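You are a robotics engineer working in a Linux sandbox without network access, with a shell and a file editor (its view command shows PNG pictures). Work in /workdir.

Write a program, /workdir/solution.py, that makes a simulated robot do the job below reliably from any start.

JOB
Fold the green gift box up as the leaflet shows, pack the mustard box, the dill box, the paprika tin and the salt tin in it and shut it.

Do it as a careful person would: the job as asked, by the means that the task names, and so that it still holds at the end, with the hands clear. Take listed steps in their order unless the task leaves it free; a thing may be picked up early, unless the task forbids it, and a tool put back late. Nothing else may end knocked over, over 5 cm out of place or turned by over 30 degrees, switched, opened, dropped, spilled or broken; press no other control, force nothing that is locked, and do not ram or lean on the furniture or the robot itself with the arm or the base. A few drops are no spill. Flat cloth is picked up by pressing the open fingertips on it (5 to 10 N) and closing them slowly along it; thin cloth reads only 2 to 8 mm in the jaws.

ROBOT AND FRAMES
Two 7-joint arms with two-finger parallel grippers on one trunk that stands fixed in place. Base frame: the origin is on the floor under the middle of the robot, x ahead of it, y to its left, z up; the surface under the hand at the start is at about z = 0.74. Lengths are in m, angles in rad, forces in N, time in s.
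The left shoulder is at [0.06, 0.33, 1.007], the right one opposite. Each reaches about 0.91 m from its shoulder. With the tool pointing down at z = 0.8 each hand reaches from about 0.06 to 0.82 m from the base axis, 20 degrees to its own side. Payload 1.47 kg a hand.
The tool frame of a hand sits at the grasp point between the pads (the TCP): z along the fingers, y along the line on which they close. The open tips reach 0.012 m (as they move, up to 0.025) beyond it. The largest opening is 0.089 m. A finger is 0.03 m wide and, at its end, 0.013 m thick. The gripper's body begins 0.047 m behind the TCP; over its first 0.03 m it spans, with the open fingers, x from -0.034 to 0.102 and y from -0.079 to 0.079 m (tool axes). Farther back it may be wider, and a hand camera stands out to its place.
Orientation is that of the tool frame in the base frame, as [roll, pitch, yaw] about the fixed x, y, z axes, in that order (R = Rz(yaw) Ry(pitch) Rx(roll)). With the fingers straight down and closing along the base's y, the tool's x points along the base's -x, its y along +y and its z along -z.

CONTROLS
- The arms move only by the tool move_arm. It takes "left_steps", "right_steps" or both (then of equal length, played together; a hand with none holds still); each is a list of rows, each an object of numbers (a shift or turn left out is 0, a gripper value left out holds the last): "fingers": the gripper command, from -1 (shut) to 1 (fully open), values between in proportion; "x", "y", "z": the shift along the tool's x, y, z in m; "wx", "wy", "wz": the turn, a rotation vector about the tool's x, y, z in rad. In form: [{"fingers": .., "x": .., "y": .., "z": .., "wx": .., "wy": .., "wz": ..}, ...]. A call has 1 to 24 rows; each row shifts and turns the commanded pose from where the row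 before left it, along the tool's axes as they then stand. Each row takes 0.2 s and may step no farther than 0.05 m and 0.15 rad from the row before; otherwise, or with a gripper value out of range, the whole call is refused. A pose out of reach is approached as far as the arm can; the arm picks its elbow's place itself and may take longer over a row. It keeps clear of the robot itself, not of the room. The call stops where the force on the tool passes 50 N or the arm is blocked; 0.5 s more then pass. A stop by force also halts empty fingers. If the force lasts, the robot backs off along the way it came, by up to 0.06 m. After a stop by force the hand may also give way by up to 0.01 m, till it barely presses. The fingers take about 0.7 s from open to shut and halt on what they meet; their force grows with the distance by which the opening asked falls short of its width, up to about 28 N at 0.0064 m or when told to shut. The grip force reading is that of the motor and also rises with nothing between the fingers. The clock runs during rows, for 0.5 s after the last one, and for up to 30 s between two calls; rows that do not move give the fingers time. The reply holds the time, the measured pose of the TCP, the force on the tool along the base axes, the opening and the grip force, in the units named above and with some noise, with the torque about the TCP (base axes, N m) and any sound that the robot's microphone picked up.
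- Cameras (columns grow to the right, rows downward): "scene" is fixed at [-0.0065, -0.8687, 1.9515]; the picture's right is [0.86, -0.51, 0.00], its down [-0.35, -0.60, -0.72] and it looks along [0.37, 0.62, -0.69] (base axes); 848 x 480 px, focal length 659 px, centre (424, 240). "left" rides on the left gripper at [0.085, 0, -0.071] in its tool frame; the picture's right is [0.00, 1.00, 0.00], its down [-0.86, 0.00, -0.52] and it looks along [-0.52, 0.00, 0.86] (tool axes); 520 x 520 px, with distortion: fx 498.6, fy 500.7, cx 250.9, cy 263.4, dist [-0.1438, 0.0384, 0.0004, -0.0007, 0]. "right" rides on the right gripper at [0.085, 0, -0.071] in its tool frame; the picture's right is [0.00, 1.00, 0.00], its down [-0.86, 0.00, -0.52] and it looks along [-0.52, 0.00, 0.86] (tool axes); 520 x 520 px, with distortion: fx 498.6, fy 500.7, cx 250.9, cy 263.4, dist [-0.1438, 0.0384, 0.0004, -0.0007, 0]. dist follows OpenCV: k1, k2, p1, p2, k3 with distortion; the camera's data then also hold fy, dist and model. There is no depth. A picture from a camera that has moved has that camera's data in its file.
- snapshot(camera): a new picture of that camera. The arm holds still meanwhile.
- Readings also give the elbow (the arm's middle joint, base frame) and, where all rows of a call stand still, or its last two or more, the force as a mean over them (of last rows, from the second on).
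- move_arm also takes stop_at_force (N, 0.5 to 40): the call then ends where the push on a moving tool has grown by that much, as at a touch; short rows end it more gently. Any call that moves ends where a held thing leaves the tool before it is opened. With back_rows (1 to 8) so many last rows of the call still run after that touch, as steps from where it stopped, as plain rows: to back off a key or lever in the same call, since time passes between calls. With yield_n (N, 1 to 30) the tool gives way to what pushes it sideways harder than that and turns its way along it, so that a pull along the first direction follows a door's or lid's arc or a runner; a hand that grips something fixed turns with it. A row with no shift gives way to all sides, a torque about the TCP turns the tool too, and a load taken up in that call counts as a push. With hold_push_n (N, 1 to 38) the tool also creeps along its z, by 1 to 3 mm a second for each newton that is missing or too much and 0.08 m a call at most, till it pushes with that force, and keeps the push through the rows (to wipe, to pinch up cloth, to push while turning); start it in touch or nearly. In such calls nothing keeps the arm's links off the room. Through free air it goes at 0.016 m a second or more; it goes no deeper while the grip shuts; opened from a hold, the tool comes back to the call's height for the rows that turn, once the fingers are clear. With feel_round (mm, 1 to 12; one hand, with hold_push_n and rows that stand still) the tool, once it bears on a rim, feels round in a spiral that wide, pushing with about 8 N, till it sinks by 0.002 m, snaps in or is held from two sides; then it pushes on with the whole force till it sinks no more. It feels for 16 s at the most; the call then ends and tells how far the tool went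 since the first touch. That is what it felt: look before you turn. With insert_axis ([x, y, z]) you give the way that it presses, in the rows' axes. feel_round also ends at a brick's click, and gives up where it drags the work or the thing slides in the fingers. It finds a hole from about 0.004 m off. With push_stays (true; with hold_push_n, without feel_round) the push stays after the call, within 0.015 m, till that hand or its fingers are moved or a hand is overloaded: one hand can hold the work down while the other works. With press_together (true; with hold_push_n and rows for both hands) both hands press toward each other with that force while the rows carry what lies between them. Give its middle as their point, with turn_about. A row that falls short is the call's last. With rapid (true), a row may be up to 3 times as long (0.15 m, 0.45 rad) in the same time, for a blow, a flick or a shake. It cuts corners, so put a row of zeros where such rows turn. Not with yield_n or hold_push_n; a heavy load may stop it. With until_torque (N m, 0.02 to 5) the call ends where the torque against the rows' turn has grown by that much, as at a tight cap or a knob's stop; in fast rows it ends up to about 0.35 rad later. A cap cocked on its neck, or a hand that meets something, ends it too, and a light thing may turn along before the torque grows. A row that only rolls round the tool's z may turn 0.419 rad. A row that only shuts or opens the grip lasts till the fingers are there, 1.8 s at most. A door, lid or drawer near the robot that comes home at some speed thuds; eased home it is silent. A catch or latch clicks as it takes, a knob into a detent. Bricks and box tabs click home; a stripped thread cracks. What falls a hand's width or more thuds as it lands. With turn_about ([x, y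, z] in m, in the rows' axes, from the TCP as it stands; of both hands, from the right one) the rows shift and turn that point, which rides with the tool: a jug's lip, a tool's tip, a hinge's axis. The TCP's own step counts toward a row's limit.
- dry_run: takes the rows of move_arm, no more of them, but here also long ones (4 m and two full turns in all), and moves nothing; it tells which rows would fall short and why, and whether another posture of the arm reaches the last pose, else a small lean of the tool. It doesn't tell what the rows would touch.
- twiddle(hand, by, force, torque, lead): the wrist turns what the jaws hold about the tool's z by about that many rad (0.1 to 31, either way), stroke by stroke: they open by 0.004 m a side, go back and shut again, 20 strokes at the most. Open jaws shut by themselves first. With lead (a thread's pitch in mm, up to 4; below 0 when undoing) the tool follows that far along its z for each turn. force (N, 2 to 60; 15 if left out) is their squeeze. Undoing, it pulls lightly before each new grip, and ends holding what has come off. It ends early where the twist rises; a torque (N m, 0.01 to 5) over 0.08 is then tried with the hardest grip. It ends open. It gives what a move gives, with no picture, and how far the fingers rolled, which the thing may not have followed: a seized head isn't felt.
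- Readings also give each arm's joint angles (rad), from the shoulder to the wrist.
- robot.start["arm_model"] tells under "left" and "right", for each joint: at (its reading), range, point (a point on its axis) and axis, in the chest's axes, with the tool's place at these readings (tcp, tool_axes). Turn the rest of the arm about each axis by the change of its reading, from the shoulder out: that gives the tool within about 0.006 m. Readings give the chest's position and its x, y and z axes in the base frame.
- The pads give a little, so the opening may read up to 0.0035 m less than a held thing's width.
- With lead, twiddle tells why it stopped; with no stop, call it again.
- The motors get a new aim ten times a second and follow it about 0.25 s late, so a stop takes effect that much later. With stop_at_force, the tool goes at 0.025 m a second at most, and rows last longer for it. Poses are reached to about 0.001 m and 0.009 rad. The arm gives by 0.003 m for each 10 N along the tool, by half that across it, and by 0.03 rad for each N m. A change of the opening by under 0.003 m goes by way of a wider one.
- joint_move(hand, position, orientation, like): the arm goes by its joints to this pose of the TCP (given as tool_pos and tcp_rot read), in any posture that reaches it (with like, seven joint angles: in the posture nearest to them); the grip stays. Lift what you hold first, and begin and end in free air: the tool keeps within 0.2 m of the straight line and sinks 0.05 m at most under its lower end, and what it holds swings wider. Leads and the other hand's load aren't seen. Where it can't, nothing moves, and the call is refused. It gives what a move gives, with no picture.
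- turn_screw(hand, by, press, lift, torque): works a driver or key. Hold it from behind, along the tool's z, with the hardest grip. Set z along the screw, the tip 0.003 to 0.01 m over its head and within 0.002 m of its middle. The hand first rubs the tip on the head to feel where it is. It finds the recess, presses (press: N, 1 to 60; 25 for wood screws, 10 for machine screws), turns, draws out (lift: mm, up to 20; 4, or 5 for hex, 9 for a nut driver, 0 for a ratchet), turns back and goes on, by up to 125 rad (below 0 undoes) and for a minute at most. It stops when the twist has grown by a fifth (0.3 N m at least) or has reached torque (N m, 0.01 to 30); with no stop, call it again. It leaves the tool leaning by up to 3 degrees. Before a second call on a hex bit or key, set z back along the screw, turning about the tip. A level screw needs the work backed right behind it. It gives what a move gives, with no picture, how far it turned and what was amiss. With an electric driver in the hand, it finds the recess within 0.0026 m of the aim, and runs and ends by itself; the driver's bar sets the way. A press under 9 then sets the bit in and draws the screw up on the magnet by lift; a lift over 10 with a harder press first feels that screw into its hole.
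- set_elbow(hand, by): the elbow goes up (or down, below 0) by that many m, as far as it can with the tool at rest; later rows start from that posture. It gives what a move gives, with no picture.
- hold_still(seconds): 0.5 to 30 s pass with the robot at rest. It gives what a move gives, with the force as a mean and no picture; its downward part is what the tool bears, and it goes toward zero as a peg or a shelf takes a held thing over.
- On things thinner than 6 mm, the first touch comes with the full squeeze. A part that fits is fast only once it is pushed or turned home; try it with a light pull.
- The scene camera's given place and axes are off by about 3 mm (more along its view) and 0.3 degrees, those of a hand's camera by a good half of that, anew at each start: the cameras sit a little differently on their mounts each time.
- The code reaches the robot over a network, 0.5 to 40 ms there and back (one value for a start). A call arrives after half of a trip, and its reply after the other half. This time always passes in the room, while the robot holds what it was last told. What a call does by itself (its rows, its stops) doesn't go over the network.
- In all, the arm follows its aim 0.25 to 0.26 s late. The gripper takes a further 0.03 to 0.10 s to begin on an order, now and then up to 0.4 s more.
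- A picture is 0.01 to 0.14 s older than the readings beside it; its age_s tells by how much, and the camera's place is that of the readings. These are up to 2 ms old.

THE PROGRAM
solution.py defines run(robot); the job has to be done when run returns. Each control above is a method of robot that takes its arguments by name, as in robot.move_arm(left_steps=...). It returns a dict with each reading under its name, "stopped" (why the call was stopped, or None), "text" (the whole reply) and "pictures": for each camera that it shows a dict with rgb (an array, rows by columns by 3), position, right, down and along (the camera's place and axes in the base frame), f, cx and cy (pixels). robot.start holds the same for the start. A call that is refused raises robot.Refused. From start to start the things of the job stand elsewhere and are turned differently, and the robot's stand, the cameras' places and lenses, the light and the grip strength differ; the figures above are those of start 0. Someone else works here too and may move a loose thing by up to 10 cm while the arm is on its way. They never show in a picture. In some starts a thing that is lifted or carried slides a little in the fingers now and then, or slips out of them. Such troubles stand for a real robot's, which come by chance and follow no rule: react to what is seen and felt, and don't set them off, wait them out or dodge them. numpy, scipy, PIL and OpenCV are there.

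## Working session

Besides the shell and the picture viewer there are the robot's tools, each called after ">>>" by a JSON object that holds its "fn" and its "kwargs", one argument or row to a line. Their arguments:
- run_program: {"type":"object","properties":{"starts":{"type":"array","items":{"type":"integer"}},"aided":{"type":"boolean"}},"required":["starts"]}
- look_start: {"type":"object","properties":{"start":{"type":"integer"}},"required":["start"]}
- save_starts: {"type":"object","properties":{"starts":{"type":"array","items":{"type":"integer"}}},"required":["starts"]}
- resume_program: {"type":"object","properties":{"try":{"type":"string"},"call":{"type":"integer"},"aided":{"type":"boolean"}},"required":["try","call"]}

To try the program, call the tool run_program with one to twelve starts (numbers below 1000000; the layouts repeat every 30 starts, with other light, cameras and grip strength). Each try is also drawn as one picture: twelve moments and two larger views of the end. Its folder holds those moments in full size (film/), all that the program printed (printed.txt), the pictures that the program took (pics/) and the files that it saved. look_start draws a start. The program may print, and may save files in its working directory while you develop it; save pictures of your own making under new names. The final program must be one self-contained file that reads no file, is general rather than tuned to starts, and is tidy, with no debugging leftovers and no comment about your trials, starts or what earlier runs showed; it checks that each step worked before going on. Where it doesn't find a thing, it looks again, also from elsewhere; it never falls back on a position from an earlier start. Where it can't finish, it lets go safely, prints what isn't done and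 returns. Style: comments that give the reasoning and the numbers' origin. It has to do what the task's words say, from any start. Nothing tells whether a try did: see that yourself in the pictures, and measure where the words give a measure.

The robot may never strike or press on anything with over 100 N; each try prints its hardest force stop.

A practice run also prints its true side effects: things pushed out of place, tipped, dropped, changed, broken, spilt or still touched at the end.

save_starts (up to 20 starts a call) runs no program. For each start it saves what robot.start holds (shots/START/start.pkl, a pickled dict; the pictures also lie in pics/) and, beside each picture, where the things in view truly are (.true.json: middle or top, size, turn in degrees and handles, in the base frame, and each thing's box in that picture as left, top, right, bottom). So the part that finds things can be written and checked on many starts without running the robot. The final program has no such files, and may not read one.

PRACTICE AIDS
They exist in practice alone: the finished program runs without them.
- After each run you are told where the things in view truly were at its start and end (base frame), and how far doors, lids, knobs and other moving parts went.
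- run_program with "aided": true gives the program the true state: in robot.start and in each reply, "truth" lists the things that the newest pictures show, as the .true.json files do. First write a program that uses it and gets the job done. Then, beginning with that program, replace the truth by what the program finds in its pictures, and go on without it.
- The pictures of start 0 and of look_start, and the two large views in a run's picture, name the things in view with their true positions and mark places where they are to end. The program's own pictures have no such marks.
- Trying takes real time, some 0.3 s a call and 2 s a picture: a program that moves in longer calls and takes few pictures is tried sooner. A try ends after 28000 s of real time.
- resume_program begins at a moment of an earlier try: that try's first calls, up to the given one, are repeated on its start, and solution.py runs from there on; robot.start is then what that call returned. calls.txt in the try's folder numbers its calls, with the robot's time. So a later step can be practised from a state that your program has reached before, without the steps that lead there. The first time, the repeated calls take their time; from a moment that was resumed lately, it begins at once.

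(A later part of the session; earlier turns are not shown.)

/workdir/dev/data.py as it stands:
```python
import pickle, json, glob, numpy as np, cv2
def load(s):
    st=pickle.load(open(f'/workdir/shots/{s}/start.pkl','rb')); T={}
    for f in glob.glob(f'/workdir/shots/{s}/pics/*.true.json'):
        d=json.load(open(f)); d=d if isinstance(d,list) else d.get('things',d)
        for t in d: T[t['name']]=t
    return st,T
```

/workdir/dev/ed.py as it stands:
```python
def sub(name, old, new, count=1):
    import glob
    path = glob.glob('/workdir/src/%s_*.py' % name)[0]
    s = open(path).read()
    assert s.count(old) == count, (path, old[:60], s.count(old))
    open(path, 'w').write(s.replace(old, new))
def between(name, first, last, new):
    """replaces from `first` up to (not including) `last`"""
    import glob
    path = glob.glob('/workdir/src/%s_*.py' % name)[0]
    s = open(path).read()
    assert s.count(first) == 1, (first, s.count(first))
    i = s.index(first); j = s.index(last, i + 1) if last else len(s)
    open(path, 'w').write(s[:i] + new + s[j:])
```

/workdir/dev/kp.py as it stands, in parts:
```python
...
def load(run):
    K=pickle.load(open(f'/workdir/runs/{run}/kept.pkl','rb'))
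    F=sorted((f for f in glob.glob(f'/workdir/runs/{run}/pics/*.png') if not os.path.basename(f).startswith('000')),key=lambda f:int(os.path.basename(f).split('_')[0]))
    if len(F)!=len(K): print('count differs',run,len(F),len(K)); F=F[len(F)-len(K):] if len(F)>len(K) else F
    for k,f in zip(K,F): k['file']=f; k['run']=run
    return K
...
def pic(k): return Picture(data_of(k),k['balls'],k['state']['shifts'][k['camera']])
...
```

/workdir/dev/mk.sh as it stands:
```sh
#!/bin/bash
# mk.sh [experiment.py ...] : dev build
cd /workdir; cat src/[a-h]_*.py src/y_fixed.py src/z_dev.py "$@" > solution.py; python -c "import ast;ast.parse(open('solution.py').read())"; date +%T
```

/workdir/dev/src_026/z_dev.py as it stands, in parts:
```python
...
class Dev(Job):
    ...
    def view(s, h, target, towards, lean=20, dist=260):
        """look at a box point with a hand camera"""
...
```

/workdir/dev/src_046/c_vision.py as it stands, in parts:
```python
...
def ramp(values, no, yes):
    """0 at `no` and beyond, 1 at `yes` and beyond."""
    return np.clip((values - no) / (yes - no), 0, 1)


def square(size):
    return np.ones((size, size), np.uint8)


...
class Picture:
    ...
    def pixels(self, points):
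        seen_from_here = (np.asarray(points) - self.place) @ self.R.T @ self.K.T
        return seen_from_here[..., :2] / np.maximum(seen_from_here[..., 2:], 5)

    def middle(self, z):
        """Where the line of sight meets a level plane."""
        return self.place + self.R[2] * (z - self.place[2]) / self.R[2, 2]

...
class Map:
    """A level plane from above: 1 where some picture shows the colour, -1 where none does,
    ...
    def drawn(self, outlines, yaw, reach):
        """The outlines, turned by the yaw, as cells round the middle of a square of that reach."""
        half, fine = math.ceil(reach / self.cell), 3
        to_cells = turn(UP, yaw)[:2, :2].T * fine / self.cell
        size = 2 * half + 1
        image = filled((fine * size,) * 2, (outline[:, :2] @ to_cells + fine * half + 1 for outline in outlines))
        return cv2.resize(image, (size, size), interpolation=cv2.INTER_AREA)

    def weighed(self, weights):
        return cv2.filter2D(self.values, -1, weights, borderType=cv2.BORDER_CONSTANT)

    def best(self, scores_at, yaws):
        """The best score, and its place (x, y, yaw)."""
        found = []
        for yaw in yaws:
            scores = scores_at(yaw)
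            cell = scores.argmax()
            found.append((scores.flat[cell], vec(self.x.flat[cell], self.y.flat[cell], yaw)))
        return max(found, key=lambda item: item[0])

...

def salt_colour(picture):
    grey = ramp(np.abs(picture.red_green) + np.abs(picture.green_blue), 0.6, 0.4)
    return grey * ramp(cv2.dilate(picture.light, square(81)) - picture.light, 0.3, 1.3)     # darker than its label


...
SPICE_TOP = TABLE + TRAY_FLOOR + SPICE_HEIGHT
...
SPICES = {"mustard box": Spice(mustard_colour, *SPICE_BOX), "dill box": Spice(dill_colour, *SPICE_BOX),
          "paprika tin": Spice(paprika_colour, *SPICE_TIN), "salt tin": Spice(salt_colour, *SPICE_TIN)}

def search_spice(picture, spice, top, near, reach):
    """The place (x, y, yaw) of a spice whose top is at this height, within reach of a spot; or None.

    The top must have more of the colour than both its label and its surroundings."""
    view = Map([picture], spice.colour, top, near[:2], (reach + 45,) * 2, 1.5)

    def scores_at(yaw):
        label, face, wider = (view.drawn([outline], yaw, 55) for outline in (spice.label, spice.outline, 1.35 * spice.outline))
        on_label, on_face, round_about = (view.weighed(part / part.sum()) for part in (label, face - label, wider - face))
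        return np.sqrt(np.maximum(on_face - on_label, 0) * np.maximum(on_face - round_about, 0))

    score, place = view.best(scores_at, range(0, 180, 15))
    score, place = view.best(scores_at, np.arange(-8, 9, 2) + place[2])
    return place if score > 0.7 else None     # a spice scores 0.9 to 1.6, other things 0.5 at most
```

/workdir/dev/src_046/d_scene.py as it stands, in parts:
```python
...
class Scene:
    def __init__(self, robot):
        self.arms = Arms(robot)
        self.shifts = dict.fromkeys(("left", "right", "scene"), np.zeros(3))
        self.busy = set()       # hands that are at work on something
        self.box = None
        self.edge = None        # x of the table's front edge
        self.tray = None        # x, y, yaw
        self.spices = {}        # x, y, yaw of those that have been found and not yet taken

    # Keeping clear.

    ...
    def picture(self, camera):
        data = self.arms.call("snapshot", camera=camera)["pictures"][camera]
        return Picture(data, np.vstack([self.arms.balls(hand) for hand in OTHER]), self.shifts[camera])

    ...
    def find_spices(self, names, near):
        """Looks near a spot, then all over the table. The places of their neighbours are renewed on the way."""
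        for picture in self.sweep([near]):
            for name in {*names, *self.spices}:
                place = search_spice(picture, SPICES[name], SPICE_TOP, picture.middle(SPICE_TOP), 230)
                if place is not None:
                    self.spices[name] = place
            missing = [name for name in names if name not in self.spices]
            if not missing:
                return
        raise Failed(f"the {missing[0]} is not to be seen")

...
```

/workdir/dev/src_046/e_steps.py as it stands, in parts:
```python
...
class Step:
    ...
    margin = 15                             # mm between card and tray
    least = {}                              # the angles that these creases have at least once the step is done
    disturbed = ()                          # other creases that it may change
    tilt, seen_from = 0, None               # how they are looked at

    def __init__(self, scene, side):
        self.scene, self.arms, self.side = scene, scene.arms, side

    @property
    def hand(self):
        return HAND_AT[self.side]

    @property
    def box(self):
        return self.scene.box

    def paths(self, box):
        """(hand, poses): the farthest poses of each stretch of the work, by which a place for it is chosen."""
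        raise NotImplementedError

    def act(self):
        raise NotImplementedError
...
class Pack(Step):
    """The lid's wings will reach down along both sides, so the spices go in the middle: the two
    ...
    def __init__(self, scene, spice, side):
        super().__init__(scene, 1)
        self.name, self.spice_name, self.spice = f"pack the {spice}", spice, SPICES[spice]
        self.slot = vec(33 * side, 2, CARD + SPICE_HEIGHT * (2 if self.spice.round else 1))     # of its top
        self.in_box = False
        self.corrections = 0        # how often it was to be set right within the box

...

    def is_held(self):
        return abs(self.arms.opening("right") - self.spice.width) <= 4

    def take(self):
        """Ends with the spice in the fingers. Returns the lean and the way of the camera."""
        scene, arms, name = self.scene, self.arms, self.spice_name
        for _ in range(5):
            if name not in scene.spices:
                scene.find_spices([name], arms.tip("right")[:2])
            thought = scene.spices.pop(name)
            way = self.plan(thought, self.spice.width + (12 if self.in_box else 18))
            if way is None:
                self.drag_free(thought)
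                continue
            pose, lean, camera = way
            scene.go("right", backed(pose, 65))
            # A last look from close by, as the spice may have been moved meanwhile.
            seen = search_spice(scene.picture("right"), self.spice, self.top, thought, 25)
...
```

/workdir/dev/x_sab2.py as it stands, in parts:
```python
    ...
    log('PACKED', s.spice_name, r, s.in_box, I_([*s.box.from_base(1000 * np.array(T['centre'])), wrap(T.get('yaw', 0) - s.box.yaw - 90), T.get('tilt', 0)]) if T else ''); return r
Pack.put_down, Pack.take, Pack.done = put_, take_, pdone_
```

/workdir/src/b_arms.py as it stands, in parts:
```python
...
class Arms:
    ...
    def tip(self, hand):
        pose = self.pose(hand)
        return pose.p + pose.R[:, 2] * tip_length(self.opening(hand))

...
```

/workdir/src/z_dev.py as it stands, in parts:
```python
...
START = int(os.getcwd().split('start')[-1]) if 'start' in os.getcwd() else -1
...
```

```bash
cd /workdir/dev; cat > /tmp/a.py <<'EOF'
import sys; sys.path.insert(0,'/workdir/dev')
from kp import *
np.set_printoptions(precision=2)
K=load('042_start15'); k=[k for k in K if k['n']==318][0]; P=pic(k)
def v(P,x,y): return np.array([a[y-3:y+4,x-3:x+4].mean() for a in (P.red_green,P.green_blue,P.light)])
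print('tin',v(P,74,326),'tray',v(P,200,200),'wood',v(P,400,200))
k=[k for k in K if k['n']==316][0]; P=pic(k)
print('tin',v(P,392,452),'card',v(P,300,100),'floor',v(P,180,320),'yellow',v(P,160,280))
# whites of the labels and tray over the starts
for run in sorted(glob.glob('/workdir/runs/04[026]_*')):
    K=load(os.path.basename(run)); ks=[k for k in K if 'find_tray' in k['via']]; k=ks[-1]; P=pic(k); T=k['truth']
    c=1000*np.array(T['seasoning tray']['centre']); x,y=P.pixels(c*[1,1,0]+[0,0,744]).round().astype(int)
    c=1000*np.array(T['dill box']['centre']); x2,y2=P.pixels(c*[1,1,0]+[0,0,762]).round().astype(int)
    w=P.light[y2-8:y2+9,x2-8:x2+9]; i=np.unravel_index(w.argmax(),w.shape)
    print(run[-10:],'tray',v(P,x,y)[:2],'label',np.array([a[y2-8+i[0],x2-8+i[1]] for a in (P.red_green,P.green_blue)]),end=' | ')
EOF
python /tmp/a.py
```

```text
tin [0.04 0.1  4.98] tray [0.07 0.17 5.12] wood [0.34 0.47 4.51]
tin [0.04 0.12 4.91] card [-0.42  0.33  4.25] floor [-0.43  0.32  3.68] yellow [0.02 0.1  5.19]
040_start0 tray [0.09 0.23] label [0.05 0.14] | 40_start11 tray [0.06 0.14] label [0.04 0.07] | 40_start16 tray [0.06 0.14] label [0.03 0.07] | 40_start25 tray [0.06 0.17] label [0.03 0.09] | 40_start27 tray [0.1  0.17] label [0.05 0.1 ] | 040_start7 tray [0.12 0.22] label [0.06 0.11] | 040_start8 tray [0.09 0.23] label [0.07 0.15] | 040_start9 tray [0.1  0.18] label [0.05 0.09] | 42_start14 tray [0.09 0.17] label [0.04 0.07] | 42_start15 tray [0.09 0.18] label [0.05 0.1 ] | 42_start17 tray [0.08 0.16] label [0.05 0.09] | 42_start19 tray [0.05 0.14] label [0.02 0.07] | 42_start21 tray [0.06 0.16] label [0.03 0.09] | 42_start22 tray [0.01 0.1 ] label [-0.    0.01] | 42_start25 tray [0.06 0.17] label [0.03 0.1 ] | 042_start8 tray [0.09 0.22] label [0.08 0.15] | 46_start13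 tray [0.  0.1] label [-0.  0.] | 46_start19 tray [0.05 0.14] label [0.03 0.07] | 46_start23 tray [0.12 0.2 ] label [0.09 0.1 ] | 46_start24 tray [0.09 0.19] label [0.05 0.12] | 46_start26 tray [0.06 0.2 ] label [0.02 0.11] | 46_start28 tray [0.03 0.11] label [-0.01  0.03] | 046_start4 tray [0.04 0.14] label [0.   0.04] | 
```

```bash
cd /workdir/dev; python - <<'EOF'
from ed import *
sub('c','''def salt_colour(picture):
    grey = ramp(np.abs(picture.red_green) + np.abs(picture.green_blue), 0.6, 0.4)
    return grey * ramp(cv2.dilate(picture.light, square(81)) - picture.light, 0.3, 1.3)     # darker than its label
''','''def grey_colour(picture):
    return ramp(np.abs(picture.red_green) + np.abs(picture.green_blue), 0.6, 0.4)


def salt_colour(picture):
    darker_than_label = ramp(cv2.dilate(picture.light, square(81)) - picture.light, 0.3, 1.3)
    return grey_colour(picture) * darker_than_label
''',1)
sub('c','''def search_spice(picture, spice, top, near, reach):''','''def overturned(spice):
    """Underneath it has no label, and a tin is of bare metal there."""
    return spice._replace(colour=grey_colour if spice.round else spice.colour, label=None)


def search_spice(picture, spice, top, near, reach):''',1)
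sub('c','''        label, face, wider = (view.drawn([outline], yaw, 55) for outline in (spice.label, spice.outline, 1.35 * spice.outline))
        on_label, on_face, round_about = (view.weighed(part / part.sum()) for part in (label, face - label, wider - face))
        return np.sqrt(np.maximum(on_face - on_label, 0) * np.maximum(on_face - round_about, 0))
''','''        face, wider = (view.drawn([scale * spice.outline], yaw, 55) for scale in (1, 1.35))
        if spice.label is None:
            return view.mean(face) - view.mean(wider - face) - 0.6      # the corner of a larger thing stands out by 1.1
        label = view.drawn([spice.label], yaw, 55)
        on_label, on_face, round_about = map(view.mean, (label, face - label, wider - face))
        return np.sqrt(np.maximum(on_face - on_label, 0) * np.maximum(on_face - round_about, 0))
''',1)
sub('c','''    def best(self, scores_at, yaws):''','''    def mean(self, shape):
        return self.weighed(shape / shape.sum())

    def best(self, scores_at, yaws):''',1)
sub('d','''        self.spices = {}        # x, y, yaw of those that have been found and not yet taken
''','''        self.spices = {}        # x, y, yaw of those that have been found and not yet taken
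        self.looks = dict(SPICES)       # what each is thought to look like from above
''',1)
sub('d','''search_spice(picture, SPICES[name], SPICE_TOP''','''search_spice(picture, self.looks[name], SPICE_TOP''',1)
sub('e','''        self.name, self.spice_name, self.spice = f"pack the {spice}", spice, SPICES[spice]
''','''        self.name, self.spice_name = f"pack the {spice}", spice
''',1)
sub('e','''    @property
    def top(self):''','''    @property
    def spice(self):
        return self.scene.looks[self.spice_name]

    @property
    def top(self):''',1)
sub('e','''            if name not in scene.spices:
                scene.find_spices([name], arms.tip("right")[:2])
''','''            if name not in scene.spices:
                self.find()
''',1)
sub('e','''    def is_held(self):''','''    def find(self):
        """A spice that has slipped out may have fallen the other way up."""
        scene, name, near = self.scene, self.spice_name, self.arms.tip("right")[:2]
        try:
            scene.find_spices([name], near)
        except Failed:
            scene.looks[name] = SPICES[name] if self.spice.label is None else overturned(self.spice)
            scene.find_spices([name], near)

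    def is_held(self):''',1)
EOF
cat > /tmp/a.py <<'EOF'
import sys; sys.path.insert(0,'/workdir/dev')
from kp import *
import kp
b=Map.best; sc=[]
def best(s,*a):
    r=b(s,*a); sc.append(r[0]); return r
Map.best=best
for run,name in (('042_start15','salt tin'),('042_start17','mustard box')):
    K=load(run); ks=[k for k in K if 'find_spices' in k['via'] and k['step'] and name in k['step']][:5]
    for k in ks:
        P=pic(k); r=search_spice(P,overturned(SPICES[name]),SPICE_TOP,P.middle(SPICE_TOP),230)
        print(run,k['n'],'%.2f'%sc[-1],None if r is None else r[:2]-1000*np.array(k['truth'][name]['centre'][:2]))
# false alarms
for run in sorted(glob.glob('/workdir/runs/046_*')):
    K=load(os.path.basename(run)); out=[]
    for k in [k for k in K if 'find_tray' in k['via']][-1:]+[k for k in K if k['step'] and 'pack' in k['step'] and 'survey' in k['via']][::2]:
        P=pic(k); out.append([ (search_spice(P,overturned(SPICES[n]),SPICE_TOP,P.middle(SPICE_TOP),230),round(float(sc[-1]),1))[1] for n in list(SPICES)[:3]])
    print(run[-8:],out)
EOF
OMP_NUM_THREADS=1 python /tmp/a.py
```

```text
042_start15 316 0.18 None
042_start15 318 0.97 [ 3.4 -2.5]
042_start15 320 0.24 None
042_start15 322 1.20 [0.6 1.7]
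042_start15 325 0.10 None
042_start17 285 0.33 None
042_start17 287 -0.17 None
042_start17 289 -0.26 None
042_start17 291 0.31 None
042_start17 294 -0.26 None
_start13 [[0.5, 0.6, 0.4], [-0.3, 0.3, 0.4], [0.5, 0.5, 0.4], [-0.1, -0.1, 0.9]]
_start19 [[0.4, 0.5, 0.4], [-0.3, -0.3, 0.0], [0.5, -0.3, 0.1], [0.6, -0.0, 0.1], [-0.0, -0.1, 0.9]]
_start23 [[0.5, 0.5, 0.4], [-0.3, -0.3, 0.0], [0.4, 0.5, 0.3], [-0.2, -0.1, 0.9]]
_start24 [[0.5, 0.5, 0.4], [-0.3, -0.3, 0.3], [0.5, 0.5, 0.3], [-0.0, -0.1, 1.0]]
_start26 [[0.3, 0.5, 0.4], [-0.3, -0.3, 0.1], [0.5, 0.5, 0.3], [-0.0, -0.0, 0.9]]
_start28 [[0.4, 0.6, 0.4], [-0.3, -0.3, 0.1], [0.6, 0.6, 0.3], [-0.0, -0.0, 0.9]]
6_start4 [[0.4, 0.6, 0.4], [-0.3, -0.3, -0.1], [0.5, 0.5, 0.3], [-0.1, -0.1, 0.8]]
```

```bash
cd /workdir; python - <<'EOF'
import re
s=open('dev/x_sab2.py').read()
s=re.sub(r"SPOIL = \{.*?\}\.get\(START, \{\}\)","SPOIL = {15: {'salt tin': ('fall', 133, 0, 0, 0), 'paprika tin': ('fall', 70, 0, 0, 0)}}.get(START, {})",s,flags=re.S)
s=s.replace("Pack.put_down, Pack.take, Pack.done = put_, take_, pdone_","Pack.put_down, Pack.take = put_, take_")
open('dev/x_sab2.py','w').write(s)
EOF
dev/mk.sh dev/x_sab2.py; SMOKE=1 OMP_NUM_THREADS=1 python dev/plan.py 20 2>&1 | cut -c1-300
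```

```text
00:11:03
  J7 left t187 [-0.4  0.4  0.   2.5  1.   1.2 -2.9]
  J7 left t188 [-0.4  0.4  0.   2.5  1.   1.2 -2.9]
20 t710 cpu21 r a-25>40 c1 H(-30,29) az150 l40 c1[5s] LiftBa-1@95,140,-0[4s] FoldEa-1@95,140,-90[0s] m18[0s] d0[0s] p0[1s] s0[1s] shut0 
```

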